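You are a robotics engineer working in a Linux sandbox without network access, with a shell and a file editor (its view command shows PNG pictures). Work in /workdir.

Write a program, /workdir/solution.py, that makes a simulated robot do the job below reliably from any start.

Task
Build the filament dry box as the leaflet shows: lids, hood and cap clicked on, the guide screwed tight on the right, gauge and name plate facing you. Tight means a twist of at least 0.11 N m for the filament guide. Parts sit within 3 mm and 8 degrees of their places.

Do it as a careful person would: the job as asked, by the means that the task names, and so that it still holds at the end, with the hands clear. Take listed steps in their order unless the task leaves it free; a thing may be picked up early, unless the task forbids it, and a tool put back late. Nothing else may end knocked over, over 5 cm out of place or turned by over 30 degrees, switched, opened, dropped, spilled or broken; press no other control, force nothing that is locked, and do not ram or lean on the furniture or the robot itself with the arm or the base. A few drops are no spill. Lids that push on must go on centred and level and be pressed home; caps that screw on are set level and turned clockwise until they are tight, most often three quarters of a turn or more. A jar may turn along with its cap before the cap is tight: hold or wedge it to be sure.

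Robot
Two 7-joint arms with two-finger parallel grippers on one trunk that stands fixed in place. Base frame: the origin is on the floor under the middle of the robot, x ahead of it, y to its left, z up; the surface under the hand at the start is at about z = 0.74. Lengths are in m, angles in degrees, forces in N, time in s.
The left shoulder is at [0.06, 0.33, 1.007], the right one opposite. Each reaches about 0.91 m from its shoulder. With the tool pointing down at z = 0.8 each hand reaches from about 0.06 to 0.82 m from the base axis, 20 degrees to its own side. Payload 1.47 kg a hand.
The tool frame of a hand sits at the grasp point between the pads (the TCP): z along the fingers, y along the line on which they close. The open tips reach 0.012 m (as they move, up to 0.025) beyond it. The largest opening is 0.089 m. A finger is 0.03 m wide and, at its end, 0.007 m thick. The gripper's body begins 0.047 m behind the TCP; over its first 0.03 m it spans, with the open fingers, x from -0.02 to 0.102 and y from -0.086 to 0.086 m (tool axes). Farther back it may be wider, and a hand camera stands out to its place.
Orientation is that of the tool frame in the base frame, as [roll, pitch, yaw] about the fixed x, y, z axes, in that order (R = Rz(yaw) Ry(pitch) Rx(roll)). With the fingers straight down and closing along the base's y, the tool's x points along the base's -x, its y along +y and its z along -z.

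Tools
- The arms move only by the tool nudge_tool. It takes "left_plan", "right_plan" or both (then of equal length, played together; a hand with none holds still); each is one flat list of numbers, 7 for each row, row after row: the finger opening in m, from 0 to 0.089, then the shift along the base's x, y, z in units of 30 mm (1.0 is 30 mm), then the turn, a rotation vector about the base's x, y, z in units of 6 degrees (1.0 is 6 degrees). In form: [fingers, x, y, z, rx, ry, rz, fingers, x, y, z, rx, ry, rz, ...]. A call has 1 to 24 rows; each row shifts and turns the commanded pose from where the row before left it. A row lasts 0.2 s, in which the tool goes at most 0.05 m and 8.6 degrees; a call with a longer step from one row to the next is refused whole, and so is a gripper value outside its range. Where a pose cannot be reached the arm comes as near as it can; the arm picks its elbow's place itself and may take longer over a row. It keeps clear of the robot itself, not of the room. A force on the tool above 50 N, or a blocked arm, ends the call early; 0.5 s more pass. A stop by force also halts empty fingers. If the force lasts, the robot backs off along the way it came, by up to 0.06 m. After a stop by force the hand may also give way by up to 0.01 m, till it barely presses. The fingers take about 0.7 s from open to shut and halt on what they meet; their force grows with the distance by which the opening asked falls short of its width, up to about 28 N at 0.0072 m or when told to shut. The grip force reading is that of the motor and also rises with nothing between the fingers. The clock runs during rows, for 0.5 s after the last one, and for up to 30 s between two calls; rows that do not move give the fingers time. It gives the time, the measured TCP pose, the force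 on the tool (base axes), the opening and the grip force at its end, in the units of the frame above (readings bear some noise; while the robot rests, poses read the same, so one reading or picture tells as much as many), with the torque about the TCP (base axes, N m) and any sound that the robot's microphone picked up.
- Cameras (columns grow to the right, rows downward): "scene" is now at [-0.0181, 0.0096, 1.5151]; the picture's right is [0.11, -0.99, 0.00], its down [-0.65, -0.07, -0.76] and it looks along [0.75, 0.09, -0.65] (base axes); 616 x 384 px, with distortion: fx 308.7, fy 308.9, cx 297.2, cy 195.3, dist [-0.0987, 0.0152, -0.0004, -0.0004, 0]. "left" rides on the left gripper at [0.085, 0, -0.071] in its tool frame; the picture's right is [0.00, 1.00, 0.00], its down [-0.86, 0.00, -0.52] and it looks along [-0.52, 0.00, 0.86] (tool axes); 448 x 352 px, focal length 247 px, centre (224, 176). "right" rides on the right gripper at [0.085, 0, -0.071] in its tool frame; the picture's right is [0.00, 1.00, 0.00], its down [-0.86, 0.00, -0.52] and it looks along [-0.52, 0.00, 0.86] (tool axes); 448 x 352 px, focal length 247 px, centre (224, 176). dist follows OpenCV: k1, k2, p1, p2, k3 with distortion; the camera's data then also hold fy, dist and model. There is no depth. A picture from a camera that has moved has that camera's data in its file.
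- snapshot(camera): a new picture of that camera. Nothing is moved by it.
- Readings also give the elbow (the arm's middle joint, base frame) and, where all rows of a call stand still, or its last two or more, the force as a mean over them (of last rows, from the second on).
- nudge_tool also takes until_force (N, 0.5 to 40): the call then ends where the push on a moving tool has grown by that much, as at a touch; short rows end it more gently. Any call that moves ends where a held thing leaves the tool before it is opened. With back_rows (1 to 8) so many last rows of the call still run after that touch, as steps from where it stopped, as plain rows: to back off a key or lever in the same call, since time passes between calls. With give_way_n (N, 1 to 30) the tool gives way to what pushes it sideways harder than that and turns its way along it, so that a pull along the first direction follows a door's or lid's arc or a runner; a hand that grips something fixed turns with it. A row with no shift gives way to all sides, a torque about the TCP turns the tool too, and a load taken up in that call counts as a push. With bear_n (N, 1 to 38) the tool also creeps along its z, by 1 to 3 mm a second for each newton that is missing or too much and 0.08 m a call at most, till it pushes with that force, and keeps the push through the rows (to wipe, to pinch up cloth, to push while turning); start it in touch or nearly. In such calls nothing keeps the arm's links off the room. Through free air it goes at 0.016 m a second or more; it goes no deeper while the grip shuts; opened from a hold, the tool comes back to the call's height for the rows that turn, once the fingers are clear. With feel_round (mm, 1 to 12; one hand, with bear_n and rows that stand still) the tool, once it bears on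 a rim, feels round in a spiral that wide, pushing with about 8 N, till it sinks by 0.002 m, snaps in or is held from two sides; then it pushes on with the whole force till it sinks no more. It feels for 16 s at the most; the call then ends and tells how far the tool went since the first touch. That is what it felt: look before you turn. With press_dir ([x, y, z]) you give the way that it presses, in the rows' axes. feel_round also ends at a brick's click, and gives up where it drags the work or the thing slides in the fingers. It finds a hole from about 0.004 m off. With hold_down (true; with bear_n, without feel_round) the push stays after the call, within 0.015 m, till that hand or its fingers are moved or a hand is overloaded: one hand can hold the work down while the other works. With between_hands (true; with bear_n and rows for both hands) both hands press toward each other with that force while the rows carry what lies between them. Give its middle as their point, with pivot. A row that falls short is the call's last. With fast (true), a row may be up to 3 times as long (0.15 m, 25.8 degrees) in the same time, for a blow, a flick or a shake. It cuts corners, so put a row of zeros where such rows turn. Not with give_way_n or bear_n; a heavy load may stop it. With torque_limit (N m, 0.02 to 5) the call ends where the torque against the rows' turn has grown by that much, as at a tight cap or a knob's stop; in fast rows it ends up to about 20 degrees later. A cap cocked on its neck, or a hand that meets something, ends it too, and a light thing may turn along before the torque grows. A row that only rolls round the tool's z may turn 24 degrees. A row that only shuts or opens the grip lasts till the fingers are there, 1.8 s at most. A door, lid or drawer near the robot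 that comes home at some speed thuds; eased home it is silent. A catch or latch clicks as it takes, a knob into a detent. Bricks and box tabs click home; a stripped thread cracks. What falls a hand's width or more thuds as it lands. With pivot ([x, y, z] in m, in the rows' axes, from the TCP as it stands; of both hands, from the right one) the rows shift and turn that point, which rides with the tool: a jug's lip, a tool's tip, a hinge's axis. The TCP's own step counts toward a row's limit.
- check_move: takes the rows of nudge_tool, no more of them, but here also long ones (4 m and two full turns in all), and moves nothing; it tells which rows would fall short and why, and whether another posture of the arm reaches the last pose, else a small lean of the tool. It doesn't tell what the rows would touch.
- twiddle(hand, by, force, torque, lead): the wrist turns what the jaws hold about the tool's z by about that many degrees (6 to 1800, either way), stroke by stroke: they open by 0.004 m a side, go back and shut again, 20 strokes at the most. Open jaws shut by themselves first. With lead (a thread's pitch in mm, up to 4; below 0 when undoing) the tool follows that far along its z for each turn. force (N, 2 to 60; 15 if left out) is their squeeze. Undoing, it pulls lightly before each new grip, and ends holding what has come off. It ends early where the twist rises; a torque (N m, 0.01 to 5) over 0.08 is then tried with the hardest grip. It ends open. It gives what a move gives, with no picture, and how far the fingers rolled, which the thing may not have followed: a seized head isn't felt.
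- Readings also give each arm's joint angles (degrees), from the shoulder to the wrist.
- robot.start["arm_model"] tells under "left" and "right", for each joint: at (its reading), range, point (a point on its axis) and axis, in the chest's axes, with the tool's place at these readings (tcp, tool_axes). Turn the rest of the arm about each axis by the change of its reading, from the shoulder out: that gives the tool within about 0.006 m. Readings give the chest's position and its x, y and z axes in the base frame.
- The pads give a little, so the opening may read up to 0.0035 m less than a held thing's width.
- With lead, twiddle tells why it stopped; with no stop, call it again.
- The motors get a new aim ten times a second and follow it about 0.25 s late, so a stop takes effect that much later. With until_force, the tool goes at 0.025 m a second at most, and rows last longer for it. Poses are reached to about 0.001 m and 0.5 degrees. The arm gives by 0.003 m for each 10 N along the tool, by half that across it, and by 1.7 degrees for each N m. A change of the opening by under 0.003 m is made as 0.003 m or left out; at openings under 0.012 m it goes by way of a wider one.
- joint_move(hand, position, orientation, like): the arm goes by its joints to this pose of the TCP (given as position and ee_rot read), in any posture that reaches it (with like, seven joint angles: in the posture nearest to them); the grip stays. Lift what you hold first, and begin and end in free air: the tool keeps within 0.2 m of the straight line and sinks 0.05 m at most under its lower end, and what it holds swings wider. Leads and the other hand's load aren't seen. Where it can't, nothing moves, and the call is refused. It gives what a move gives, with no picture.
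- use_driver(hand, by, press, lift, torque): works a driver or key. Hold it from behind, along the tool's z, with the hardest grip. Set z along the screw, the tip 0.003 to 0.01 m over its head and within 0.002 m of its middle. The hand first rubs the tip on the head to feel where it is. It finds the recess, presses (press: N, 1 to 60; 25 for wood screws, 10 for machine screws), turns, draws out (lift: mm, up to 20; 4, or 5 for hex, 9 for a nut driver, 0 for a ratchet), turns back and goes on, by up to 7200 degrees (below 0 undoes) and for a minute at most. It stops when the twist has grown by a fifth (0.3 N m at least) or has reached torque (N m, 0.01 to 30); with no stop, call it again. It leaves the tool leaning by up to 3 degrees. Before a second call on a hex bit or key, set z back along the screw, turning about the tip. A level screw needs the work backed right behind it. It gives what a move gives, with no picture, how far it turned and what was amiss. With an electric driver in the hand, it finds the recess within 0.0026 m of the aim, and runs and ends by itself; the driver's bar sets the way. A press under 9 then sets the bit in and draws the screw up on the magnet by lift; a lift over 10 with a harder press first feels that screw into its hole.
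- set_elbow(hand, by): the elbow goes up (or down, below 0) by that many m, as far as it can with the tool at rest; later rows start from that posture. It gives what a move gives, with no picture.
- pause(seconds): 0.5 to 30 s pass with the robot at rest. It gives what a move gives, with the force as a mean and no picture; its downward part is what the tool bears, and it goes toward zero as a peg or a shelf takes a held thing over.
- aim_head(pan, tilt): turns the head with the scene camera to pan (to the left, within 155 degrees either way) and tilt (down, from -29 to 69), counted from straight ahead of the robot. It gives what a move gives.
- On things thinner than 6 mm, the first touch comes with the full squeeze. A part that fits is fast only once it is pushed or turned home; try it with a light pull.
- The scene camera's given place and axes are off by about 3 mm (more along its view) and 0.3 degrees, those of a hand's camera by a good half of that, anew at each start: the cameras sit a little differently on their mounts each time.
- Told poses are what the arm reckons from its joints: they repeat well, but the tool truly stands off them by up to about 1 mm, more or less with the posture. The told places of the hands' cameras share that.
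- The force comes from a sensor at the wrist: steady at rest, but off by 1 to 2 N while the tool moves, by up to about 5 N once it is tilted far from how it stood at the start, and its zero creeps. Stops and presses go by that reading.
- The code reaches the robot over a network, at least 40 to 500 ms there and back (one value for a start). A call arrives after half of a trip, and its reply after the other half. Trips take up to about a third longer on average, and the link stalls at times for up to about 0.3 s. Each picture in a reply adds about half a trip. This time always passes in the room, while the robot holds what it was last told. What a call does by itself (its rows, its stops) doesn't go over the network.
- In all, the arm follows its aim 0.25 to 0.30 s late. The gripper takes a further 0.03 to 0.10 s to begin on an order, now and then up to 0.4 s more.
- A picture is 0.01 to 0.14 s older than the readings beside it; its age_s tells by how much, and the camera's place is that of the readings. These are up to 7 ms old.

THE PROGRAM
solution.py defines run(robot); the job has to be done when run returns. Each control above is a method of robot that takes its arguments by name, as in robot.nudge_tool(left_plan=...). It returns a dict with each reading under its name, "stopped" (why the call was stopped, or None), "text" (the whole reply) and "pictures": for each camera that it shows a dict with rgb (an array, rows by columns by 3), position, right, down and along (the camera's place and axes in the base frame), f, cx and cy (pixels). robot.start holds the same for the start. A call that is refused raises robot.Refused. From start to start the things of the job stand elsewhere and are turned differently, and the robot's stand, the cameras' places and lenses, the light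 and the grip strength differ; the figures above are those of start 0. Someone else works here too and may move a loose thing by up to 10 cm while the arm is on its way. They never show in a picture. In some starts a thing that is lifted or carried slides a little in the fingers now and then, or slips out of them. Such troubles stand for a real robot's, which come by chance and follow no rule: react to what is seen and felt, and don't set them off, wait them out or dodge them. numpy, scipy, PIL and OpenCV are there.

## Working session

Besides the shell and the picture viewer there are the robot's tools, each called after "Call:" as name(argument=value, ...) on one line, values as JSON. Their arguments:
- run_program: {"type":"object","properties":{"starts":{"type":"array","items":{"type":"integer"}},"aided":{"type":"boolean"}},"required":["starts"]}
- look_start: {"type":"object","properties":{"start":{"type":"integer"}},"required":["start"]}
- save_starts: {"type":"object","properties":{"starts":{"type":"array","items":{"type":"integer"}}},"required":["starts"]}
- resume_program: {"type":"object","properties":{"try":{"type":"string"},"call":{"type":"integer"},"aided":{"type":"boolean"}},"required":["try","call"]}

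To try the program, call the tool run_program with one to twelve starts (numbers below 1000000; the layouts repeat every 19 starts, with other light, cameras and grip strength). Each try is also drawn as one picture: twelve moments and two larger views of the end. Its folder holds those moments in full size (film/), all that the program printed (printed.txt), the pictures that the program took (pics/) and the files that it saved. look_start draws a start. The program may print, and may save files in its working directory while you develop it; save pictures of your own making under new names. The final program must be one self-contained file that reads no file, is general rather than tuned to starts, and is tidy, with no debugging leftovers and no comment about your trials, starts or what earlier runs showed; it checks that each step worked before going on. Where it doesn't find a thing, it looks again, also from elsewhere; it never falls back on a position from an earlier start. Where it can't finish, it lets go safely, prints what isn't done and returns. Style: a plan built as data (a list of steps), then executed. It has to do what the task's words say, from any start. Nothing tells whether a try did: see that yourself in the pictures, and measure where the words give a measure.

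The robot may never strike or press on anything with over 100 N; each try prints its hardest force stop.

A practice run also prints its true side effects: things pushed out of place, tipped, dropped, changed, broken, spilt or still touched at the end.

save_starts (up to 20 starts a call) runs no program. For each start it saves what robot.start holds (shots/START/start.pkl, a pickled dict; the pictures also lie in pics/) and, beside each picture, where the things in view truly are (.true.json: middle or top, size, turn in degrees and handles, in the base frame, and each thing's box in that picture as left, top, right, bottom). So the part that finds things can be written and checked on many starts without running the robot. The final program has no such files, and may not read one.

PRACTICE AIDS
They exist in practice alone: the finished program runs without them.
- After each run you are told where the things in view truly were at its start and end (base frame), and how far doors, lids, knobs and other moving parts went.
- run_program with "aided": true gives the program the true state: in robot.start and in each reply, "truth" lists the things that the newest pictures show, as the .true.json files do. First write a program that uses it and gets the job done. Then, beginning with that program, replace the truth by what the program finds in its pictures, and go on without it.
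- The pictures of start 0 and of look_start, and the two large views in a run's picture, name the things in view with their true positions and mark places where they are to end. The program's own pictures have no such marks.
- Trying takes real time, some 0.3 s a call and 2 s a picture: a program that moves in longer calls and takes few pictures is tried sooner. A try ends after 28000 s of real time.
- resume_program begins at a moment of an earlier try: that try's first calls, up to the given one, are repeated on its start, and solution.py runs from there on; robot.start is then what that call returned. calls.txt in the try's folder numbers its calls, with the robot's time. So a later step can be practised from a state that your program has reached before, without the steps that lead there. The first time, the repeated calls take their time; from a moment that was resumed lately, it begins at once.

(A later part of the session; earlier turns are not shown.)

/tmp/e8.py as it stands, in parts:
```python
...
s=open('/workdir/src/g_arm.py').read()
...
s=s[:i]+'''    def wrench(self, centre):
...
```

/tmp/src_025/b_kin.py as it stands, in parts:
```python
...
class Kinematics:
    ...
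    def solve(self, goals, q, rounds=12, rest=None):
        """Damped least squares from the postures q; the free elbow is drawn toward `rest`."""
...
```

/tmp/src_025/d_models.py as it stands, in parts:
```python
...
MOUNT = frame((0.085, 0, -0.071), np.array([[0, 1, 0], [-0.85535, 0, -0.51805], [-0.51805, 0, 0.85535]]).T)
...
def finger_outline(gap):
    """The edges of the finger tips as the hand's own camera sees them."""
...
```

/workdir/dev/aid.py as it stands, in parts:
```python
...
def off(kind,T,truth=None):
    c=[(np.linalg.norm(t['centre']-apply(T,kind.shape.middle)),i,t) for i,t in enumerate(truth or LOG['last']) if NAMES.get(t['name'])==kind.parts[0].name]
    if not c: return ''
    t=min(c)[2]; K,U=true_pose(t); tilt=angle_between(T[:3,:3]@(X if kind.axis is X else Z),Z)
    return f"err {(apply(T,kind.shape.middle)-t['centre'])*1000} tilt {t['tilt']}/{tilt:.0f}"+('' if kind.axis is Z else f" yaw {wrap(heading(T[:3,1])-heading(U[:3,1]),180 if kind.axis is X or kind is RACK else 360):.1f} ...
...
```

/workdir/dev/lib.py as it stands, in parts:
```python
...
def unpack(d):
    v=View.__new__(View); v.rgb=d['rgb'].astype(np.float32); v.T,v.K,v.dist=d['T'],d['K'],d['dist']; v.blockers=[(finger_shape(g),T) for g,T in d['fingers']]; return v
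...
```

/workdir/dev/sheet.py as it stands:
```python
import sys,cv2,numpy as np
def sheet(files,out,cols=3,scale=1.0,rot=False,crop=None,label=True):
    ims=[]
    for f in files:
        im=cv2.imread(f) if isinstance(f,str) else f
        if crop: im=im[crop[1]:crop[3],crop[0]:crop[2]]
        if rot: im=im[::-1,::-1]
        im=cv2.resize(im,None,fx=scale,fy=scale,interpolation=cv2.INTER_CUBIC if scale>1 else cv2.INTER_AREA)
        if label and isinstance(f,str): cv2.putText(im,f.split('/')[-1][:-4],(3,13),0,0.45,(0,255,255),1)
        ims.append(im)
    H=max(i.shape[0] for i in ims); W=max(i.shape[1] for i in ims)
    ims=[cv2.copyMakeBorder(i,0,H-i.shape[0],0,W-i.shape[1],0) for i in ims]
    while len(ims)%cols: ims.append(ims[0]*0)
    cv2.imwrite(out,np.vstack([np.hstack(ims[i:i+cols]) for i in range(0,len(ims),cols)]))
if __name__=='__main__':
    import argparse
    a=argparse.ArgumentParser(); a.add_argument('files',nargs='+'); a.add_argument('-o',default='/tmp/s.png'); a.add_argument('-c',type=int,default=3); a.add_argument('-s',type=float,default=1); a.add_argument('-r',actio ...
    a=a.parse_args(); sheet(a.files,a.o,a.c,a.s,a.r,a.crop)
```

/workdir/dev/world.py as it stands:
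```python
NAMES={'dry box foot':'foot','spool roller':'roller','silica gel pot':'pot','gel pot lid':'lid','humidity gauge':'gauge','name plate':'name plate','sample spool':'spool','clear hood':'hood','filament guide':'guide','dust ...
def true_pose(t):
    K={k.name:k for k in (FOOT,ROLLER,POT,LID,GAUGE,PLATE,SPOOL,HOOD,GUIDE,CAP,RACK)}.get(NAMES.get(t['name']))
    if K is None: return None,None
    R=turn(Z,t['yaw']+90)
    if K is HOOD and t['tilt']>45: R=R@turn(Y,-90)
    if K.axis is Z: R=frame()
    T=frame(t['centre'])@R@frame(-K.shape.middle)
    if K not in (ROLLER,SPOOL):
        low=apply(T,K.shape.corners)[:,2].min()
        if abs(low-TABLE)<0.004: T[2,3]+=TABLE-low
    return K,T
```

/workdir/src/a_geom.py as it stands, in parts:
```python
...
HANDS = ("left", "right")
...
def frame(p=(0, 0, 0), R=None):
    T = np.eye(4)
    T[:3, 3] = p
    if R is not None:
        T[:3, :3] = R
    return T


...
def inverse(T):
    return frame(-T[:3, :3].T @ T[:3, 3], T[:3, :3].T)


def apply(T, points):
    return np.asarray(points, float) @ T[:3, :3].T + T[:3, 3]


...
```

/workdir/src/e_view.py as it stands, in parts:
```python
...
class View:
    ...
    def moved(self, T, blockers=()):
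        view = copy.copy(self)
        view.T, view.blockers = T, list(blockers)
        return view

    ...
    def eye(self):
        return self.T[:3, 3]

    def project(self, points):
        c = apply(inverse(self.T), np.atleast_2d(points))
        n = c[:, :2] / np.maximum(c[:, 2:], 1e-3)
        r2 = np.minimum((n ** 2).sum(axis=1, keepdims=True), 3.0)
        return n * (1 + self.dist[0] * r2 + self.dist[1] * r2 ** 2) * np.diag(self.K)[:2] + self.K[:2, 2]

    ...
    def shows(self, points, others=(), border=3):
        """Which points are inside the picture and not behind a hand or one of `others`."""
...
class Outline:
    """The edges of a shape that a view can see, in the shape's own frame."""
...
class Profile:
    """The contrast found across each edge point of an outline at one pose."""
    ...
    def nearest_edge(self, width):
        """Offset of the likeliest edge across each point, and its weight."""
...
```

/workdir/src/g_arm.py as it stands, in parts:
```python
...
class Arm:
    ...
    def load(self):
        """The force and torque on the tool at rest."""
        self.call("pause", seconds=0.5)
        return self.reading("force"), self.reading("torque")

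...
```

```bash
cd /workdir; cp dev/clean_v3.py solution.py; grep -v '^   #' runs/049_start181/log.txt | cut -c1-170 | head -80
```

```text
 #29 found foot m0 [703.3  -1.6 755.8] err [ 3.3 -1.6 -0.2] tilt 0/0 yaw 0.2
 #29 found spool m0 [842.3 152.2 806. ] err [ 3.3 -1.8  0. ] tilt 90/90 yaw -0.3
 #29 found roller m0 [564.6 -59.  762.5] err [-0.4  1.  -0.5] tilt 90/90 yaw -1.6
 #29 found roller m0 [556.9   6.1 762.5] err [-0.1 -3.9 -0.5] tilt 90/90 yaw 0.4
 #29 found roller rack m0 [560.8 -22.6 751.5] err [-0.2  1.4  0.5] tilt 0/0 yaw 0.7
 #29 found pot m0 [757.  174.8 759.8] err [ 2.  -1.2 -0.2] tilt 0/0
 #29 found pot m0 [522.9 196.6 759.8] err [ 1.9 -3.4 -0.2] tilt 0/0
 #29 found pot m0 [628.2 393.5 759.8] err [ 2.2 -2.5 -0.2] tilt 0/0
 #29 found hood m0 [ 769.7 -325.   788.4] err [-1.3 -0.  -0.6] tilt 90/90 yaw 0.3
 #29 found lid m0 [724.3 275.6 745.4] err [ 2.3 -2.4  0.4] tilt 0/0
 #29 found lid m0 [530.8 138.9 745.4] err [ 0.8 -2.1  0.4] tilt 0/0
 #29 found lid m0 [561.3 349.9 745.4] err [ 1.3 -3.1  0.4] tilt 0/0
 #29 found guide m0 [ 593.1 -282.1  755. ] err [-0.9 -0.1  0. ] tilt 0/0
 #29 found cap m0 [ 571.5 -391.   748. ] err [-0.5 -0.   0. ] tilt 0/0
 #29 found name plate m0 [ 522.2 -203.7  752. ] err [-0.8  0.3 -0. ] tilt 0/0 yaw -0.3
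 #29 found gauge m0 [ 600.  -174.6  756. ] err [-1.   0.4  0. ] tilt 0/0 yaw 2.8
 #29 stock cpu 14 foot err [ 3.3 -1.6 -0.2] tilt 0/0 yaw 0.2 unsure []
== place roller 30 67.5 cpu 15
 #30 plan roller l2 lean 15/15 open 0.044/0.032 q [ 43  32  -9 111 -12  27  53] to [713.2  32.4 767. ]  cpu 0
 #33 locate roller moved [2.9 1.9 0. ] [0.  0.  0.5] s0.44/0.91 L0.63 err [ 2.8 -2.  -0.5] tilt 90/90 yaw 0.9 
 #33 plan roller l2 lean 15/15 open 0.044/0.032 q [ 43  32  -9 110 -12  27  54] to [713.2  32.4 767. ]  cpu 0
 #36 locate roller moved [-4.8 -1.5  0. ] [ 0.   0.  -1.2] s0.40/0.92 L0.63 err [-2.  -3.5 -0.5] tilt 90/90 yaw -0.4 
 #40 held roller moved [ 2.  -0.6 -5. ] [-0.1 -1.4 -0.2] s0.39/0.60 L0.57 err [ 0.5 -0.8 -5.4] tilt 90/89 yaw -0.1 SLID
 #40 locate foot moved [-0.4  0.5  0. ] [0.  0.  0.3] s0.36/0.64 L0.59 err [ 3.  -1.2 -0.2] tilt 0/0 yaw 0.4 
 #42 held roller moved [ 2.6 -0.7 -1.8] [-0.  -0.2 -0.9] s0.37/0.60 L0.56 err [ 1.5 -1.3 -2. ] tilt 90/90 yaw -1.1 SLID
 #44 held roller moved [ 0.4 -1.5  0. ] [ 0.  -0.4  0.4] s0.43/0.70 L0.55 err [ 1.3 -2.9 -2.4] tilt 90/89 yaw -0.1 
 #48 down left 11.7
 #50 held roller moved [0.1 0.1 0.2] [ 0.  -0.3  0.4] s0.45/0.71 L0.56 err [ 1.5 -2.4 -1.8] tilt 89/90 yaw 0.3 
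 #54 down left 11.7
 #56 held roller moved [0.  0.1 0.1] [ 0.  -0.1  0.2] s0.48/0.71 L0.54 err [ 1.7 -2.4 -1.6] tilt 89/90 yaw 0.0 
 #60 down left 11.6
the roller does not go into its place; looking again
 #91 found spool m0 [842.1 151.2 806. ] err [ 3.1 -2.8  0. ] tilt 90/90 yaw 0.1
 #91 found roller m0 [566.  -62.1 762.5] err [ 1.   0.9 -0.5] tilt 90/90 yaw -0.1
 #91 found roller m0 [555.7   4.6 776.2] err [ 0.7 -2.4  6.2] tilt 77/79 yaw 4.7
 #91 found pot m0 [757.3 174.1 759.8] err [ 2.3 -1.9 -0.2] tilt 0/0
 #91 found pot m0 [521.2 198.8 759.8] err [ 0.2 -1.2 -0.2] tilt 0/0
 #91 found pot m0 [627.8 394.4 759.8] err [ 1.8 -1.6 -0.2] tilt 0/0
 #91 found hood m0 [ 770.  -325.3  788.4] err [-1.  -0.3 -0.6] tilt 90/90 yaw 0.3
 #91 found lid m0 [560.5 352.5 745.5] err [ 0.5 -0.5  0.5] tilt 0/180
 #91 found lid m0 [725.3 276.6 745.5] err [ 3.3 -1.4  0.5] tilt 0/180
 #91 found lid m0 [530.5 138.8 745.5] err [ 0.5 -2.2  0.5] tilt 0/180
 #91 found guide m0 [ 593.6 -282.   755. ] err [-0.4  0.   0. ] tilt 0/0
 #91 found cap m0 [ 571.4 -390.9  748. ] err [-0.6  0.1  0. ] tilt 0/0
 #91 found name plate m0 [ 523.  -203.4  752. ] err [ 0.   0.6 -0. ] tilt 0/0 yaw -0.6
 #91 found gauge m0 [ 601.2 -175.4  756. ] err [ 0.2 -0.4  0. ] tilt 0/0 yaw 179.9
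 #91 stock cpu 60 foot err [-1.3 -0.9 -0.2] tilt 0/0 yaw -0.0 unsure ['roller']
== place roller 92 208.1 cpu 78
 #92 examine roller
 #105 found roller m0 [555.2   6.7 770.4] err [ 0.2 -0.3  0.4] tilt 77/79 yaw 5.4
 #105 plan roller l2 lean 4/15 open 0.044/0.032 q [ 36  34  -2 102  -2  42  42] to [708.7  33.1 767. ]  cpu 0
 #110 locate roller moved [ 3.3 -1.9  0. ] [ 0.   0.  -0.1] s0.47/0.98 L0.61 err [ 3.5 -2.2  0.4] tilt 77/79 yaw 5.3 
 #110 plan roller l2 lean 4/15 open 0.044/0.032 q [ 35  35  -2 100  -2  42  42] to [708.7  33.1 767. ]  cpu 0
 #113 locate roller moved [-0.6 -0.1  0. ] [ 0.  -0.   0.3] s0.50/0.95 L0.56 err [ 2.8 -2.3  0.4] tilt 77/79 yaw 5.6 
 #117 held roller moved [ 1.1 -1.3  2.8] [ 0.1  1.3 -0.9] s0.49/0.60 L0.58 err [ 2.6 -0.8  2.7] tilt 89/89 yaw -0.7 SLID
 #117 locate foot moved [5.6 1.2 0. ] [0.  0.  0.1] s0.38/0.70 L0.61 err [ 4.3  0.2 -0.2] tilt 0/0 yaw 0.1 
 #119 held roller moved [ 0.3 -2.3 -0.4] [-0.   0.3  0.1] s0.48/0.71 L0.49 err [ 1.6 -2.7 -0.1] tilt 78/78 yaw 4.2 
 #123 down left 1.8
the foot is not where it was; looking again
 #155 found spool m0 [841.7 152.5 806. ] err [ 2.7 -1.5  0. ] tilt 90/90 yaw -0.2
 #155 found roller m0 [566.2 -62.8 762.5] err [ 1.2  1.2 -0.5] tilt 90/90 yaw 0.6
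 #155 found roller m0 [559.    4.4 775.5] err [ 3.  -1.6  5.5] tilt 77/107 yaw 4.3
 #155 found pot m0 [756.6 174.5 764.5] err [ 1.6 -1.5  4.5] tilt 0/2
 #155 found pot m0 [522.1 197.7 759.8] err [ 1.1 -2.3 -0.2] tilt 0/0
 #155 found pot m0 [627.5 392.8 759.8] err [ 1.5 -3.2 -0.2] tilt 0/0
 #155 found hood m0 [ 769.8 -325.2  788.4] err [-1.2 -0.2 -0.6] tilt 90/90 yaw 0.2
 #155 found lid m0 [723.4 277.4 750.5] err [ 1.4 -0.6  5.5] tilt 0/175
 #155 found lid m0 [561.3 353.4 745.5] err [1.3 0.4 0.5] tilt 0/180
 #155 found lid m0 [532.2 138.  745.5] err [ 2.2 -3.   0.5] tilt 0/180
 #155 found guide m0 [ 593.4 -282.1  755. ] err [-0.6 -0.1  0. ] tilt 0/0
 #155 found cap m0 [ 571.5 -391.2  748. ] err [-0.5 -0.2  0. ] tilt 0/0
 #155 found name plate m0 [ 522.8 -204.   752. ] err [-0.2 -0.   0. ] tilt 0/0 yaw 0.7
 #155 found gauge m0 [ 600.3 -174.9  756. ] err [-0.7  0.1  0. ] tilt 0/0 yaw 0.6
 #155 stock cpu 68 foot err [-1.6 -0.2 -0.2] tilt 0/0 yaw -0.1 unsure ['roller']
== place roller 156 369.9 cpu 154
 #156 examine roller
 #169 found roller m0 [556.5   6.1 770.1] err [0.5 0.1 0.1] tilt 77/79 yaw 5.1
 #169 plan roller l2 lean 4/15 open 0.044/0.032 q [ 36  35  -2 101  -2  42  42] to [708.4  33.8 767. ]  cpu 0
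 #174 locate roller moved [ 1.9 -2.2  0. ] [ 0.  -0.  -0.2] s0.49/0.98 L0.64 err [ 2.4 -2.1  0.1] tilt 77/79 yaw 5.0 
 #174 plan roller l2 lean 4/15 open 0.044/0.032 q [ 36  35  -2 100  -2  42  42] to [708.4  33.8 767. ]  cpu 0
```

```bash
cd /workdir; grep -v '^   #' runs/049_start177/log.txt | cut -c1-170 | grep -n -B4 'looking again' | head -90
```

```text
69- #118 plan pot l1 lean 8/8 open 0.054/0.036 q [ 11  18  -3 130  -6  24  28] to [637.2  27.3 750. ]  cpu 0
70- #123 locate pot moved [-0.3 -0.4  0. ] [0. 0. 0.] s0.63/1.00 L0.63 err [-1.1 -0.1 -0.2] tilt 0/0 
71- #123 plan pot r3 lean 22/22 open 0.054/0.042 q [52 58 -2 67 -2 33  8] to [637.2  27.3 750. ]  cpu 0
72- #128 locate pot moved [0.4 0.1 0. ] [0. 0. 0.] s0.74/1.00 L0.63 err [-0.7  0.1 -0.2] tilt 0/0 
73:the pot does not stay in one place; looking again
--
234- #676 plan cap r1 lean 8/8 open 0.042/0.030 q [  8  17  -1 135  -2  20   9] to [ 658.3 -123.7  925.1]  cpu 0
235- #680 locate cap moved [-0.1 -0.4  0. ] [0. 0. 0.] s0.82/1.00 L0.63 err [-1.  -0.4  0. ] tilt 0/0 
236- #680 plan cap r1 lean 8/8 open 0.042/0.030 q [  8  17  -1 135  -2  20   9] to [ 658.3 -123.7  925.1]  cpu 0
237- #683 locate cap moved [0.2 0.2 0. ] [0. 0. 0.] s0.81/1.00 L0.64 err [-0.7 -0.1  0. ] tilt 0/0 
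238:the right arm was stopped in row 7 (right hand): the held thing left the tool; the commanded pose is now the measured one; looking again
--
248- #746 held cap moved [-0.2  0.2 -0.3] [0.1 0.1 0. ] s0.82/0.64 L0.65 err [-0.4  0.9 -0.1] tilt 1/0 
249- #746 locate guide moved [0. 0. 0.] [0. 0. 0.] s0.00/0.00 L0.08 err [-1.8  1.1  0.3] tilt 0/0 
250- #749 held cap moved [-0.4  0.1  0.2] [ 0.1  0.3 -0. ] s0.80/0.64 L0.61 err [-0.5  0.5  0.1] tilt 90/90 
251- #753 down left 0.1
252:the guide is not where it was; looking again
--
262- #814 held cap moved [-0.1 -0.  -0.2] [-0.  -0.1 -0. ] s0.84/0.64 L0.65 err [ 0.5 -0.4 -0.2] tilt 1/1 
263- #814 locate guide moved [1.3 0.2 0. ] [0. 0. 0.] s0.67/0.15 L0.02 err [0.4 0.9 0.3] tilt 0/0 
264- #816 held cap moved [-0.5  0.1  0.4] [ 0.   0.2 -0. ] s0.83/0.63 L0.61 err [-0.7  0.1 -0.7] tilt 90/90 
265- #820 down left -0.4
266:the guide is not where it was; looking again
```

```bash
cd /workdir; cat dev/off.py; cat src/d_models.py; ls runs/049_start181 | head -60; grep -v '^   #' runs/049_start181/log.txt | cut -c1-150 | grep -E 'locate foot|looking' 
```

```text
exec(open('/workdir/dev/lib.py').read())
_ov=overlay
exec(open('/workdir/dev/aid.py').read())
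import os; os.makedirs('/tmp/w',exist_ok=True); os.chdir('/tmp/w'); R='/workdir/runs/'
def job_of(path): return restore(open(R+path,'rb').read())
def sights_of(d): 
    vs=[unpack(v) for v in d['views']]; tb=list(d['tables'])+[table_colour([vs[-1]])]
    return [Patches(v,t) for v,t in zip(vs,tb)]
def restock(path):
    d=pickle.load(open(R+path,'rb')); job=restore(open(sorted(glob.glob(R+path.split('/')[0]+'/state_*'))[0],'rb').read())
    job.things=make_things(d['things']); LOG['all']=[d['truth']]; LOG['n']=int(path[-7:-4]); job.take_stock(sights_of(d)); return job

# ---------------------------------------------------------------- the hand

TABLE = 0.74
OPEN = 0.089
MOUNT = frame((0.085, 0, -0.071), np.array([[0, 1, 0], [-0.85535, 0, -0.51805], [-0.51805, 0, 0.85535]]).T)


def finger_tip(gap):
    """How far the finger tips reach beyond the TCP; they swing on links."""
    return float(np.sqrt(0.055 ** 2 - (gap / 2 - 0.009) ** 2) - 0.030)


def hand_parts(gap):
    """The solids of a hand at this opening, each with the room it is to keep and its grain."""
    g, t = gap * 500, finger_tip(gap) * 1000
    parts = [(cylinder(57, (-160, -76)), 0.006, 0.016), (box((50, 103), (-22, 22), (-100, -47)), 0.006, 0.014)]
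    for s in (-1, 1):
        parts += [(box((-15, 15), (s * g, s * (g + 7.5)), (t - 14, t)), 0.001, 0.005),
                  (box((-15, 15), (s * g, s * (g + 12)), (t - 37, t - 14)), 0.001, 0.008),
                  (box((-20, 20), (s * g, s * (g + 22)), (t - 51, t - 37)), 0.002, 0.014),
                  (box((-20, 20), (s * g, s * (g + 39)), (-76, t - 51)), 0.003, 0.014)]
    return parts


@functools.lru_cache(None)
def hand_points(gap):
    clouds = [(solid.surface(grain), room) for solid, room, grain in hand_parts(gap)]
    return np.vstack([c for c, _ in clouds]), np.hstack([np.full(len(c), room) for c, room in clouds])


def finger_shape(gap):
    return Shape([solid for solid, _, _ in hand_parts(gap)[2:]])


def finger_outline(gap):
    """The edges of the finger tips as the hand's own camera sees them."""
    g, t = gap * 500, finger_tip(gap) * 1000 - 1.4
    lines = []
    for s in (-1, 1):
        inner, outer = s * g, s * (g + 7.5)
        lines += [[(14.8, s * (g + 2), t - 0.25), (14.8, outer, t - 0.25)], [(12, inner, t), (-12, inner, t)],
                  [(-14.6, inner, t - 2), (-14.6, inner, t - 26)], [(14.8, outer, t), (14.8, outer, t - 13)]]
    return Shape([box((-1, 1), (-1, 1), (t - 1, t), "plain")], lines, clear=True)

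033_locate_roll.jpg
033_locate_roll.pkl
036_locate_roll.jpg
036_locate_roll.pkl
040_held_roll.jpg
040_held_roll.pkl
040_locate_foot.jpg
040_locate_foot.pkl
042_held_roll.jpg
042_held_roll.pkl
044_held_roll.jpg
044_held_roll.pkl
050_held_roll.jpg
050_held_roll.pkl
056_held_roll.jpg
056_held_roll.pkl
110_locate_roll.jpg
110_locate_roll.pkl
113_locate_roll.jpg
113_locate_roll.pkl
117_held_roll.jpg
117_held_roll.pkl
117_locate_foot.jpg
117_locate_foot.pkl
119_held_roll.jpg
119_held_roll.pkl
174_locate_roll.jpg
174_locate_roll.pkl
177_locate_roll.jpg
177_locate_roll.pkl
181_held_roll.jpg
181_held_roll.pkl
181_locate_foot.jpg
181_locate_foot.pkl
183_held_roll.jpg
183_held_roll.pkl
239_locate_roll.jpg
239_locate_roll.pkl
242_locate_roll.jpg
242_locate_roll.pkl
246_held_roll.jpg
246_held_roll.pkl
246_locate_foot.jpg
246_locate_foot.pkl
259_locate_foot.jpg
259_locate_foot.pkl
259_locate_roll.jpg
259_locate_roll.pkl
306_locate_roll.jpg
306_locate_roll.pkl
309_locate_roll.jpg
309_locate_roll.pkl
313_held_roll.jpg
313_held_roll.pkl
313_locate_foot.jpg
313_locate_foot.pkl
324_held_roll.jpg
324_held_roll.pkl
324_locate_foot.jpg
324_locate_foot.pkl
 #40 locate foot moved [-0.4  0.5  0. ] [0.  0.  0.3] s0.36/0.64 L0.59 err [ 3.  -1.2 -0.2] tilt 0/0 yaw 0.4 
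the roller does not go into its place; looking again
 #117 locate foot moved [5.6 1.2 0. ] [0.  0.  0.1] s0.38/0.70 L0.61 err [ 4.3  0.2 -0.2] tilt 0/0 yaw 0.1 
the foot is not where it was; looking again
 #181 locate foot moved [ 5.9 -0.   0. ] [0.  0.  0.3] s0.38/0.70 L0.61 err [ 4.3 -0.3 -0.2] tilt 0/0 yaw 0.2 
the foot is not where it was; looking again
 #246 locate foot moved [ 0.8 -0.9  0. ] [ 0.   0.  -0.1] s0.45/0.65 L0.60 err [ 2.2 -2.2 -0.3] tilt 0/0 yaw -0.2 
 #259 locate foot moved [-2.5 -4.2  0. ] [0.  0.  0.2] s0.42/0.83 L0.62 err [-0.2 -5.4 -0.3] tilt 0/0 yaw 0.1 
the roller does not sit right; looking again
 #313 locate foot moved [ 5.5 -0.7  0. ] [ 0.   0.  -0.1] s0.38/0.70 L0.61 err [ 4.8 -0.6 -0.3] tilt 0/0 yaw -0.1 
 #324 locate foot moved [-1.1  0.   0. ] [0.  0.  0.1] s0.37/0.64 L0.60 err [ 3.7 -0.6 -0.3] tilt 0/0 yaw 0.0 
the foot is not where it was; looking again
 #408 locate foot moved [ 0.7 -0.4  0. ] [0.  0.  0.9] s0.37/0.67 L0.60 err [ 2.1 -3.  -0.3] tilt 0/0 yaw 0.9 
the foot is not where it was; looking again
 #475 locate foot moved [ 1.1 -1.   0. ] [0. 0. 0.] s0.43/0.66 L0.60 err [ 2.2 -1.4 -0.3] tilt 0/0 yaw 0.2 
 #485 locate foot moved [ 1.8 -1.2  0. ] [0.  0.  0.5] s0.35/0.55 L0.57 err [ 4.1 -2.7 -0.3] tilt 0/0 yaw -0.3 
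the foot is not where it was; looking again
```

```bash
cd /workdir; python3 -c "
import cv2,glob,numpy as np
ps=sorted(glob.glob('runs/049_start181/pics/*.png'),key=lambda p:int(p.split('/')[-1].split('_')[0]))
print([p.split('/')[-1] for p in ps[:20]])
l=[p for p in ps if 'left' in p][3]; r=[p for p in ps if 'right' in p][3]
a=cv2.imread(l); b=cv2.imread(r)
cv2.imwrite('/tmp/s.png',cv2.resize(np.hstack([a,b]),None,fx=1.8,fy=1.8,interpolation=cv2.INTER_CUBIC))
"
```

```text
['000_scene.png', '000_left.png', '000_right.png', '005_left.png', '007_left.png', '010_left.png', '014_left.png', '018_left.png', '022_right.png', '025_right.png', '027_right.png', '031_right.png', '035_right.png', '037_scene.png', '043_left.png', '047_left.png', '052_left.png', '054_left.png', '057_left.png', '065_left.png']
```

View /tmp/s.png

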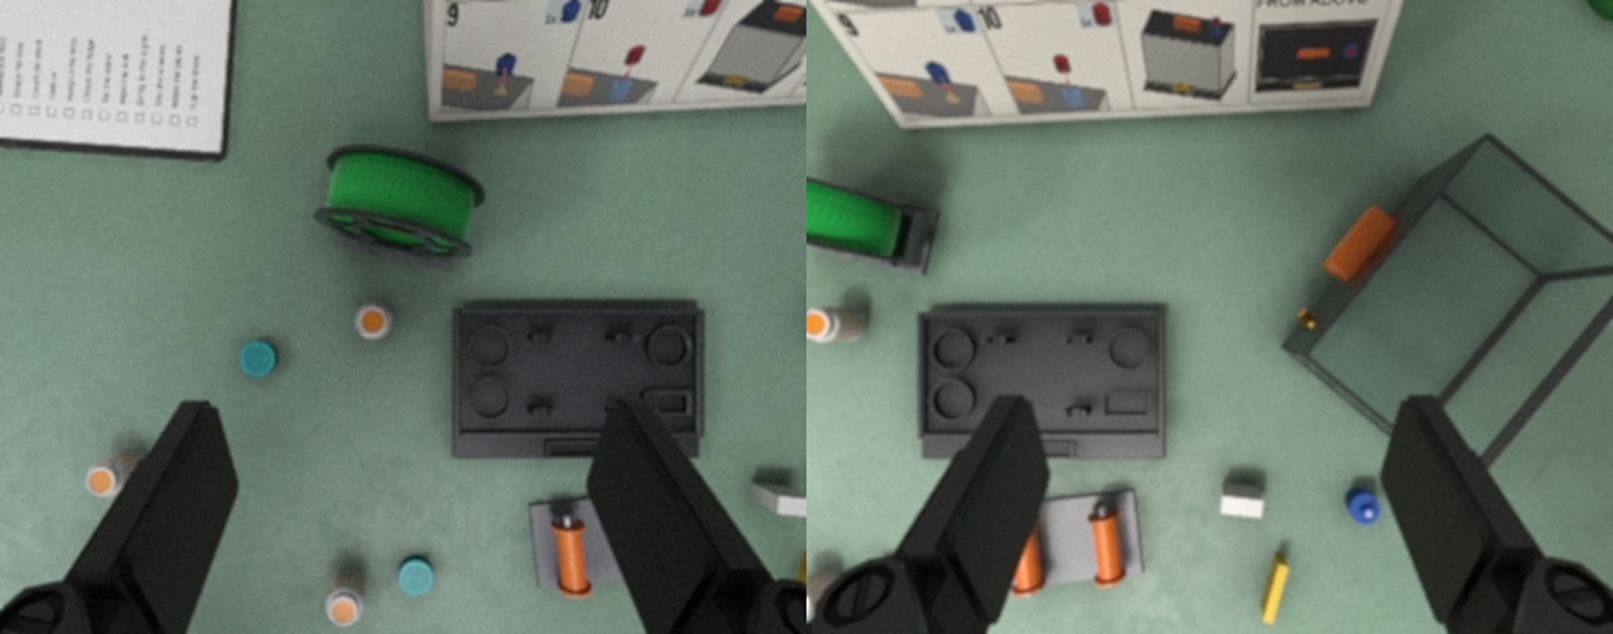

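```bash
cd /workdir; cat dev/lib.py | tail -20; ls dev; cat > /tmp/c1.py <<'E'
exec(open('/workdir/dev/off.py').read())
np.set_printoptions(precision=2,suppress=True)
for r in sorted(glob.glob(R+'*/survey_029.pkl'))[-45:]:
    st=sorted(glob.glob(r.rsplit('/',1)[0]+'/state_*'))
    if not st: continue
    d=pickle.loads(zlib.decompress(open(st[0],'rb').read()))
    print(r.split('/')[-2],*[ (inverse(MOUNT)@m)[:3,3]*1000 for h,(m,o,t) in d['arms'].items()])
E
python3 /tmp/c1.py
```

```text
def unpack(d):
    v=View.__new__(View); v.rgb=d['rgb'].astype(np.float32); v.T,v.K,v.dist=d['T'],d['K'],d['dist']; v.blockers=[(finger_shape(g),T) for g,T in d['fingers']]; return v
def load_survey(path):
    d=pickle.load(open(path,'rb')); vs=[unpack(v) for v in d['views']]
    sights=[Patches(v,t) for v,t in zip(vs,d['tables'])]+[Patches(vs[-1],table_colour([vs[-1]]))]
    return d,sights
KINDS_BY={k.name:k for k in INVENTORY}
def nearest_truth(kind,T,truth):
    c=[(np.linalg.norm(t['centre']-apply(T,kind.shape.middle)),i,t) for i,t in enumerate(truth) if NAMES.get(t['name'])==kind.name]
    return min(c)[2] if c else None
def first_helds(pattern):
    import re,os
    out=[]
    for run in sorted(glob.glob(f'/workdir/runs/{pattern}')):
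        fresh=False
        for l in open(run+'/log.txt'):
            if ' plan ' in l: fresh=True
            m=re.match(r' #(\d+) held (\w+)',l)
            if m and fresh: out.append(f'{run}/{int(m[1]):03d}_held_{m[2][:4]}.pkl'); fresh=False
    return out
aid.py
base0.py
base1.py
build.sh
cam.py
clean_v1.py
clean_v2.py
clean_v3.py
colstats.py
cp.py
fitcap.py
fitfoot.py
fithood.py
fitparts.py
fitspool.py
lib.py
m_end.py
m_flip.py
m_hood.py
m_pop.py
m_press.py
m_screw.py
m_skip.py
main1.py
main2.py
main3.py
main4.py
none.py
off.py
ov.py
res.sh
sheet.py
show.sh
sub.py
summ.py
t168.py
testfind.py
testheld.py
testhood.py
testplan.py
world.py
025_start67 [ 0.43 -0.12 -0.12] [-1.36  0.13 -0.35]
025_start68 [-0.78 -0.29  1.4 ] [-2.07 -1.79  3.02]
025_start69 [-0.19  0.61  0.59] [0.21 0.53 2.18]
025_start70 [ 1.06 -1.21  0.39] [ 0.25 -1.66 -0.15]
025_start71 [-0.82 -2.08 -1.06] [ 0.12  0.75 -2.56]
026_start70 [ 1.05 -1.2   0.38] [ 0.25 -1.67 -0.14]
027_start76 [ 1.1  -0.27  2.06] [-0.69  1.26 -2.09]
027_start77 [ 0.57 -0.97  1.26] [-0.17 -1.43  2.09]
027_start78 [ 0.81  0.53 -0.92] [-1.74 -0.32  2.97]
027_start80 [ 0.54 -1.1  -3.28] [-1.27  0.09 -0.98]
027_start84 [-0.23 -1.05  0.92] [-1.49 -0.84 -0.69]
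027_start85 [1.32 1.14 3.85] [ 0.94 -0.81 -1.14]
027_start87 [-0.56 -1.06  1.74] [-0.31  0.76  1.53]
027_start91 [ 1.9  -0.09 -1.38] [1.73 1.03 1.64]
027_start93 [0.77 0.81 1.17] [-0.76  2.01  1.65]
027_start94 [-0.31 -0.41 -2.21] [ 0.82 -0.93 -2.49]
030_start100 [0.57 1.79 4.26] [-1.34 -0.73  0.44]
030_start101 [-1.18 -0.96 -0.14] [ 0.33 -2.01 -0.97]
030_start105 [-0.54 -0.3  -0.45] [ 0.11 -0.97  1.94]
030_start107 [-1.44 -0.06  0.05] [ 0.88 -0.23 -2.12]
030_start112 [ 0.33 -0.37  1.32] [2.25 1.49 1.15]
030_start77 [ 0.57 -0.97  1.27] [-0.17 -1.42  2.09]
030_start80 [ 0.54 -1.1  -3.29] [-1.28  0.07 -0.97]
030_start97 [-0.71 -1.67  1.34] [1.31 0.87 0.75]
030_start98 [ 0.3  -2.23  3.68] [-0.47 -0.88  0.8 ]
038_start114 [-0.1   0.92  0.91] [ 2.18 -0.19  2.33]
038_start117 [-0.16 -0.2  -1.  ] [ 0.61 -1.45  2.79]
038_start122 [ 2.41 -0.68  1.32] [ 2.63 -0.55  2.  ]
038_start123 [-0.9   0.39 -0.39] [0.91 0.21 0.14]
038_start128 [ 0.06  0.   -2.04] [-0.77  0.67 -1.82]
038_start129 [ 0.22  0.29 -0.24] [ 2.5  -0.78 -0.11]
038_start132 [ 0.41 -1.31 -1.37] [-1.39 -0.08  1.62]
041_start117 [-0.15 -0.21 -1.  ] [ 0.61 -1.45  2.77]
041_start122 [ 2.41 -0.65  1.35] [ 2.62 -0.55  2.  ]
041_start129 [ 0.22  0.29 -0.25] [ 2.49 -0.79 -0.12]
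041_start133 [-0.05 -1.   -3.65] [ 0.71 -2.46  0.18]
041_start134 [ 0.7  -0.1   1.67] [ 0.51  1.26 -1.4 ]
041_start137 [0.05 0.7  1.37] [-1.54  0.11 -0.02]
041_start139 [ 0.09  1.17 -1.47] [-0.61 -1.23 -2.93]
041_start144 [ 2.13 -0.93 -1.82] [-0.48 -1.12  1.83]
041_start145 [-0.92 -1.55 -0.49] [ 0.22 -0.51 -0.76]
047_start165 [-0.96 -0.45  2.51] [-0.08  0.54  3.96]
047_start168 [ 0.04  0.6  -0.42] [-2.46  0.83 -1.39]
049_start177 [-0.96  1.48  5.5 ] [ 0.75 -0.08 -1.33]
049_start181 [-0.18 -1.96  2.22] [-1.61 -0.81  1.16]
```

```bash
cd /workdir; cat runs/049_start181/pics/000_left.json | tr -d ' \n'; echo; cat runs/049_start181/pics/000_right.json | tr -d ' \n'; echo; cat start0/pics/000_left.json | tr -d ' \n'; echo; cat > /tmp/c2.py <<'E'
exec(open('/workdir/dev/off.py').read())
np.set_printoptions(precision=2,suppress=True)
import json
for r in sorted(glob.glob(R+'04[5-9]*')):
    out=[]
    for h in ('left','right'):
        j=json.load(open(r+f'/pics/000_{h}.json')); out.append((round(j['f'],1),j['cx'],j['cy'],np.array(j['along']),np.array(j['right']),j.get('dist')))
    print(r.split('/')[-1],*out[0],'|',*out[1][:3])
E
python3 /tmp/c2.py; cat dev/cam.py | head -40
```

```text
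{"position":[0.3327,0.199,1.1014],"right":[-0.0005,1.0,-0.0009],"down":[0.8559,0.0009,0.5172],"along":[0.5172,-0.0004,-0.8559],"f":246.8,"cx":224.0,"cy":176.0,"age_s":0.03}
{"position":[0.3321,-0.2005,1.1361],"right":[0.0009,1.0,0.0007],"down":[0.8559,-0.0012,0.5171],"along":[0.5171,0.0002,-0.8559],"f":246.8,"cx":224.0,"cy":176.0,"age_s":0.027}
{"position":[0.3569,0.2856,1.1148],"right":[0.0002,1.0,-0.0032],"down":[0.8555,0.0015,0.5179],"along":[0.5179,-0.0028,-0.8555],"f":246.8,"cx":224.0,"cy":176.0,"age_s":0.043}
045_start166 246.8 224.0 176.0 [ 0.52  0.   -0.86] [-0.  1.  0.] None | 246.8 224.0 176.0
045_start167 246.8 224.0 176.0 [ 0.52  0.   -0.86] [0. 1. 0.] None | 246.8 224.0 176.0
045_start168 246.8 224.0 176.0 [ 0.52 -0.   -0.86] [ 0.  1. -0.] None | 246.8 224.0 176.0
045_start169 246.8 224.0 176.0 [ 0.52  0.   -0.86] [-0.  1.  0.] None | 246.8 224.0 176.0
045_start170 246.8 224.0 176.0 [ 0.52  0.   -0.86] [0. 1. 0.] None | 246.8 224.0 176.0
045_start171 246.8 224.0 176.0 [ 0.52  0.   -0.86] [-0.  1. -0.] None | 246.8 224.0 176.0
045_start172 246.8 224.0 176.0 [ 0.52 -0.   -0.86] [0. 1. 0.] None | 246.8 224.0 176.0
import numpy as np,cv2,pickle,json
def rays(p,uv):
    uv=np.atleast_2d(np.array(uv,float))
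    if 'dist' in p and p['dist'] is not None:
        K=np.array([[p['f'],0,p['cx']],[0,p.get('fy',p['f']),p['cy']],[0,0,1]])
        n=cv2.undistortPoints(uv[:,None],K,np.array(p['dist'],float))[:,0]
    else: n=(uv-[p['cx'],p['cy']])/p['f']
    return n[:,:1]*np.array(p['right'])+n[:,1:]*np.array(p['down'])+np.array(p['along'])
def onz(p,uv,z):
    r=rays(p,uv); o=np.array(p['position']); return o+r*((z-o[2])/r[:,2:])
def proj(p,X):
    d=np.atleast_2d(X)-np.array(p['position']); c=d@np.array([p['right'],p['down'],p['along']]).T
    n=c[:,:2]/c[:,2:]
    if 'dist' in p:
        k1,k2,p1,p2,k3=p['dist']; r2=(n**2).sum(1); x,y=n.T; g=1+k1*r2+k2*r2**2+k3*r2**3
        n=np.c_[x*g+2*p1*x*y+p2*(r2+2*x*x),y*g+p1*(r2+2*y*y)+2*p2*x*y]
    return n*[p['f'],p.get('fy',p['f'])]+[p['cx'],p['cy']]
def ortho(p,x0,x1,y0,y1,z,res):
    xs=np.arange(x1,x0,-res); ys=np.arange(y1,y0,-res)
    X,Y=np.meshgrid(xs,ys,indexing='ij')
    uv=proj(p,np.c_[X.ravel(),Y.ravel(),np.full(X.size,z)]).reshape(*X.shape,2).astype(np.float32)
    return cv2.remap(p['rgb'],uv[...,0],uv[...,1],cv2.INTER_LINEAR)
def start(s): return pickle.load(open(f'/workdir/shots/{s}/start.pkl','rb'))
def truth(s):
    seen={}
    for c in ['scene','left','right']:
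        for t in json.load(open(f'/workdir/shots/{s}/pics/000_{c}.true.json'))['things']: seen[(t['name'],tuple(t['centre']))]=t
    return list(seen.values())Traceback (most recent call last):
  File "/tmp/c2.py", line 7, in <module>
    j=json.load(open(r+f'/pics/000_{h}.json')); out.append((round(j['f'],1),j['cx'],j['cy'],np.array(j['along']),np.array(j['right']),j.get('dist')))
                ~~~~^^^^^^^^^^^^^^^^^^^^^^^^^
FileNotFoundError: [Errno 2] No such file or directory: '/workdir/runs/046_start168/pics/000_left.json'
```

```bash
cd /workdir; cat dev/world.py | head -40; cat src/c_shape.py | sed -n 60,157p; cat src/a_geom.py | sed -n 1,98p
```

```text
NAMES={'dry box foot':'foot','spool roller':'roller','silica gel pot':'pot','gel pot lid':'lid','humidity gauge':'gauge','name plate':'name plate','sample spool':'spool','clear hood':'hood','filament guide':'guide','dust cap':'cap','roller holder':'roller rack'}
def true_pose(t):
    K={k.name:k for k in (FOOT,ROLLER,POT,LID,GAUGE,PLATE,SPOOL,HOOD,GUIDE,CAP,RACK)}.get(NAMES.get(t['name']))
    if K is None: return None,None
    R=turn(Z,t['yaw']+90)
    if K is HOOD and t['tilt']>45: R=R@turn(Y,-90)
    if K.axis is Z: R=frame()
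    T=frame(t['centre'])@R@frame(-K.shape.middle)
    if K not in (ROLLER,SPOOL):
        low=apply(T,K.shape.corners)[:,2].min()
        if abs(low-TABLE)<0.004: T[2,3]+=TABLE-low
    return K,T
        return np.hstack([apply(self.T, runs[:, :3]), runs[:, 3:] @ self.T[:3, :3].T])

    def surface(self, step):
        """Points spread over the surface."""
        ticks = [np.linspace(-h, h, int(np.ceil(2 * h / step)) + 1) for h in self.half]
        p = np.array(list(itertools.product(*ticks)))
        p = p[(np.abs(p) >= self.half - 1e-9).any(axis=1)]
        if self.is_round:
            p[:, :2] = unit(p[:, :2]) * np.abs(p[:, :2]).max(axis=1, keepdims=True)
        return apply(self.T, p)


def line(a, b, step):
    a, b = np.asarray(a, float), np.asarray(b, float)
    n = max(1, int(np.linalg.norm(b - a) / step))
    return np.hstack([a + (b - a) * ((np.arange(n) + 0.5) / n)[:, None], np.tile(unit(b - a), (n, 1))])


def circle(x, y, z, r, step):
    a = np.linspace(0, 2 * np.pi, max(12, int(2 * np.pi * r / step)), endpoint=False)
    return np.c_[x + r * np.cos(a), y + r * np.sin(a), z + 0 * a, -np.sin(a), np.cos(a), 0 * a]


def box(xs, ys, zs, look="drawn"):
    """A box from its extents in millimetres."""
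    spans = np.array([xs, ys, zs], float) / 1000
    return Solid(False, frame(spans.mean(axis=1)), np.abs(spans[:, 1] - spans[:, 0]) / 2, look)


def cylinder(radius, zs, x=0.0, y=0.0, look="drawn", bore=-1000.0):
    """An upright cylinder from its measures in millimetres."""
    return Solid(True, frame(np.array([x, y, sum(zs) / 2]) / 1000),
                 np.array([radius, radius, abs(zs[1] - zs[0]) / 2]) / 1000, look, bore / 1000)


def drum(radius, xs, bore=-1000.0):
    """A cylinder that lies along x."""
    return cylinder(radius, xs, bore=bore).placed(turn(Y, 90))


def painted(colour, *solids, or_else=0):
    """Gives solids the colour by which they are found, and others that they may show as well."""
    for solid in solids:
        solid.colour, solid.tints = colour, colour | or_else
    return list(solids)


def rectangle(x, y, half_x, half_y, z):
    corners = [(x + a * half_x, y + b * half_y, z) for a, b in ((-1, -1), (1, -1), (1, 1), (-1, 1))]
    return list(zip(corners, corners[1:] + corners[:1]))


def walls(x, y, outer, inner, zs, look):
    """The four walls between two rectangles, given by their half sizes."""
    return [wall for s in (-1, 1) for wall in (
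        box((x + s * inner[0], x + s * outer[0]), (y - outer[1], y + outer[1]), zs, look),
        box((x - outer[0], x + outer[0]), (y + s * inner[1], y + s * outer[1]), zs, look))]


class Shape:
    """Solids, and further lines (two ends) and level circles (x, y, z, radius) in millimetres."""

    def __init__(self, solids, lines=(), circles=(), clear=False):
        self.solids, self.clear, self.berth = solids, clear, 0.0
        self.coloured = [s for s in solids if s.colour]
        self.colours = {s.colour: s.tints for s in self.coloured}
        self.lines = np.array(lines, float) / 1000
        self.circles = np.array(circles, float) / 1000
        self.corners = np.vstack([s.corners for s in solids])
        self.low, self.high = self.corners.min(axis=0), self.corners.max(axis=0)
        self.middle = (self.low + self.high) / 2
        self.radius = np.linalg.norm(self.corners - self.middle, axis=1).max()

    def with_berth(self, berth):
        """The same shape, to be passed with so much more room."""
        shape = copy.copy(self)
        shape.berth, shape.radius = berth, self.radius + berth
        return shape

    def clearance(self, T, points):
        local = apply(inverse(T), points)
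        return np.min([s.clearance(local) for s in self.solids], axis=0) - self.berth

    def hides(self, T, eye, points, grow):
        back = inverse(T)
        eye, points = apply(back, eye), apply(back, points)
        return np.any([s.hides(eye, points, grow) for s in self.solids if s.look != "glass"], axis=0)

    def edges(self, T, eye, step):
        local_eye = apply(inverse(T), eye)
        runs = [s.edges(local_eye, step) for s in self.solids if s.look == "drawn"]
        runs += [line(a, b, step) for a, b in self.lines] + [circle(*c, step) for c in self.circles]
        runs = np.vstack(runs)
        return apply(T, runs[:, :3]), runs[:, 3:] @ T[:3, :3].T

    def surface(self, step):
        return np.vstack([s.surface(step) for s in self.solids])

"""Builds the filament dry box.

The steps stand in PLAN at the end of this file. Parts are found in the cameras' pictures by their colours and edges,
and each move is planned against models of the hands and of all that stands on the table. Every step is checked
by sight, force or sound; after any trouble the table is looked over afresh and the plan is taken up where it is open.
Lengths are in metres and angles in degrees; the shapes and seats of the parts are in millimetres.
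"""
import collections
import contextlib
import copy
import functools
import itertools

import cv2
import numpy as np
from scipy import ndimage
from scipy.spatial.transform import Rotation

HANDS = ("left", "right")
X, Y, Z = np.eye(3)


class Trouble(Exception):
    """A step did not work out; the job looks again and tries once more."""


class NoWay(Trouble):
    """No way was found to get at a part or to bring it where it is wanted."""


class Misfit(Trouble):
    """A held part does not go down where it should."""


# ---------------------------------------------------------------- frames

def frame(p=(0, 0, 0), R=None):
    T = np.eye(4)
    T[:3, 3] = p
    if R is not None:
        T[:3, :3] = R
    return T


def turn(axis, degrees):
    return frame(R=Rotation.from_rotvec(np.asarray(axis, float) * np.radians(degrees)).as_matrix())


def shift(x=0.0, y=0.0, z=0.0):
    return frame((x, y, z))


def inverse(T):
    return frame(-T[:3, :3].T @ T[:3, 3], T[:3, :3].T)


def apply(T, points):
    return np.asarray(points, float) @ T[:3, :3].T + T[:3, 3]


def about(point, axis, degrees):
    return frame(point) @ turn(axis, degrees) @ frame(-np.asarray(point))


def unit(v):
    return v / (np.linalg.norm(v, axis=-1, keepdims=True) + 1e-12)


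def angle_between(a, b):
    return float(np.degrees(np.arccos(np.clip(unit(a) @ unit(b), -1, 1))))


def swing(a, b):
    """Rotation vector, in degrees, of the least turn that brings the direction a to b."""
    return unit(np.cross(a, b)) * angle_between(a, b)


def heading(v):
    return float(np.degrees(np.arctan2(v[1], v[0])))


def wrap(degrees, period=360.0):
    return (degrees + period / 2) % period - period / 2


def distance(A, B):
    return float(np.linalg.norm(A[:3, 3] - B[:3, 3]))


def twist_between(A, B):
    """Rotation vector, in degrees and base axes, that turns A into B."""
    return Rotation.from_matrix(B[:3, :3] @ A[:3, :3].T).as_rotvec(degrees=True)


def tool_axes(azimuth, lean):
    """Tool leaning `lean` from straight down toward `azimuth`, its camera on that side."""
    return turn(Z, azimuth) @ turn(Y, -lean) @ turn(X, 180)
```

```bash
cd /workdir; cat > dev/truecam.py <<'E'
exec(open('/workdir/dev/off.py').read())
np.set_printoptions(precision=2,suppress=True,linewidth=200)
def cam_move(a): return frame(a[:3]*0.001,Rotation.from_rotvec(np.radians(a[3:6])).as_matrix())
def with_cam(v,tool,a):
    w=v.moved(tool@MOUNT@cam_move(a),v.blockers); w.K=v.K.copy()
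    w.K[0,0]*=1+a[6]/100; w.K[1,1]*=1+a[6]/100; w.K[0,2]+=a[7]; w.K[1,2]+=a[8]; w.dist=np.array([a[9]/100,0,0,0,0]); return w
def bundle(views,items,a,prior,fingers=True,report=False):
    tools=[v.blockers[0][1] for v in views]
    for width in (3,3,2,2,1.3,1,0.8,0.8):
        rows=[]
        for v,tool in zip(views,tools):
            w=with_cam(v,tool,a); ws=[with_cam(v,tool,a+0.01*e) for e in np.eye(10)]
            its=[(s,T,w,[o for o in items if o[1] is not T]) for s,T in items if w.shows(apply(T,s.middle))[0]]
            if fingers: its.append((finger_outline(0.0887),tool,w.moved(w.T),[]))
            for s,T,wv,others in its:
                o=Outline(wv,s,T,others)
                if len(o.points)<8: continue
                p=Profile(o,T,7); off_,wt=p.nearest_edge(width)
                sl=np.stack([((x.project(p.points)-p.uv)*p.normal).sum(1)*100 for x in ws],1)
                rows.append((off_,wt,sl,np.full(len(wt),T is tool)))
        off_,wt,sl,isf=[np.concatenate(x) for x in zip(*rows)]; step=0*a
        for _ in range(4):
            w=wt/(1+((off_-sl@step)/(0.7*width))**2)**2
            step=np.linalg.solve(sl.T@(sl*w[:,None])+np.diag(prior),sl.T@(w*off_)-prior*a)
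        a=a+step
    sc=wt*np.exp(-off_**2)
    return a,sc[~isf].mean(),sc[isf].mean() if isf.any() else 0
def load(r):
    d=pickle.load(open(r,'rb')); vs=[unpack(v) for v in d['views']]
    tr={(t['name'],tuple(np.round(t['centre'],2))):t for t in d['truth']}
    items=[(K.shape,T) for K,T in map(true_pose,tr.values()) if K is not None]
    st=pickle.loads(zlib.decompress(open(sorted(glob.glob(r.rsplit('/',1)[0]+'/state_*'))[0],'rb').read()))
    hands={h:[v for v,t in zip(vs[:-1],d['tables']) if np.allclose(t,st['arms'][h][2])] for h in HANDS}
    return hands,items,st
if __name__=='__main__' and len(sys.argv)>1:
  for r in sys.argv[1:]:
    hands,items,st=load(R+r+'/survey_029.pkl')
    for h in HANDS:
        m=(inverse(MOUNT)@st['arms'][h][0])[:3,3]*1000; a0=np.r_[m,np.zeros(7)]
        print(r,h,'used',m)
        for name,prior in (('6dof',[.3]*3+[10]*3+[1e9]*4),('+f',[.3]*3+[10]*3+[.3]+[1e9]*3),('all',[.3]*3+[10]*3+[.3]*4)):
            a,s,sf=bundle(hands[h],items,a0,np.array(prior)); print('   ',name,a,f'{s:.2f} {sf:.2f}')
E
python3 dev/truecam.py 049_start181 049_start177 047_start165 041_start133
```

```text
049_start181 left used [-0.18 -1.96  2.22]
    6dof [-1.31 -1.59  5.95 -0.18 -0.16  0.19  0.   -0.    0.    0.  ] 0.46 0.53
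    +f [ 0.73 -2.33  1.05 -0.26 -0.38  0.16  1.28  0.   -0.   -0.  ] 0.45 0.49
    all [ 0.8  -2.33  0.56 -0.1  -0.09  0.21  1.68  1.59 -0.78 -0.26] 0.44 0.52
049_start181 right used [-1.61 -0.81  1.16]
    6dof [-1.69 -0.54  0.88  0.18  0.03 -0.05 -0.    0.   -0.   -0.  ] 0.50 0.78
    +f [-1.74 -0.56  1.32  0.16  0.05 -0.05 -0.25  0.   -0.    0.  ] 0.50 0.78
    all [-1.66 -0.6   1.33  0.27  0.09 -0.02 -0.39  0.32 -0.57  0.31] 0.50 0.79
049_start177 left used [-0.96  1.48  5.5 ]
    6dof [-1.28  2.09  5.31  0.35  0.12 -0.1  -0.   -0.    0.   -0.  ] 0.63 0.89
    +f [-1.21  2.03  5.85  0.33  0.09 -0.09 -0.39 -0.    0.   -0.  ] 0.65 0.90
    all [-1.21  2.12  5.88  0.22 -0.   -0.08 -0.3  -0.47  0.61 -0.26] 0.65 0.90
049_start177 right used [ 0.75 -0.08 -1.33]
    6dof [ 0.66  0.34 -1.34  0.23  0.07  0.12 -0.    0.    0.    0.  ] 0.62 0.90
    +f [ 0.66  0.32 -1.25  0.22  0.08  0.12 -0.05  0.    0.    0.  ] 0.62 0.90
    all [ 0.67  0.33 -0.96  0.08  0.09  0.12 -0.3   0.06  0.65  0.19] 0.62 0.90
047_start165 left used [-0.96 -0.45  2.51]
    6dof [-0.88 -0.2   2.5   0.15 -0.09 -0.15 -0.    0.    0.   -0.  ] 0.61 0.88
    +f [-0.85 -0.24  2.71  0.14 -0.1  -0.15 -0.13 -0.    0.   -0.  ] 0.61 0.88
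    all [-0.83 -0.15  2.8  -0.   -0.13 -0.13 -0.04 -0.15  0.73 -0.35] 0.61 0.88
047_start165 right used [-0.08  0.54  3.96]
    6dof [-0.35  0.94  3.9   0.21  0.15  0.05 -0.   -0.   -0.   -0.  ] 0.60 0.87
    +f [-0.44  0.84  4.36  0.17  0.19  0.05 -0.33  0.    0.    0.  ] 0.60 0.88
    all [-0.43  0.83  4.36  0.18  0.2   0.06 -0.35  0.08 -0.03  0.05] 0.60 0.88
041_start133 left used [-0.05 -1.   -3.65]
    6dof [-0.1  -0.6  -3.93  0.24  0.05  0.05 -0.    0.    0.   -0.  ] 0.50 0.81
    +f [ 0.02 -0.67 -2.97  0.2  -0.01  0.05 -0.58 -0.    0.    0.  ] 0.52 0.84
    all [-0.02 -0.55 -2.8   0.07 -0.1   0.05 -0.62 -0.48  0.73 -0.06] 0.52 0.83
041_start133 right used [ 0.71 -2.46  0.18]
    6dof [ 0.59 -2.29  0.24  0.11  0.04 -0.03 -0.    0.    0.    0.  ] 0.62 0.92
    +f [ 0.59 -2.31  0.27  0.1   0.04 -0.03 -0.02  0.    0.    0.  ] 0.62 0.92
    all [ 0.64 -2.23  0.52 -0.06  0.17 -0.01 -0.13  0.72  0.82 -0.14] 0.63 0.92
```

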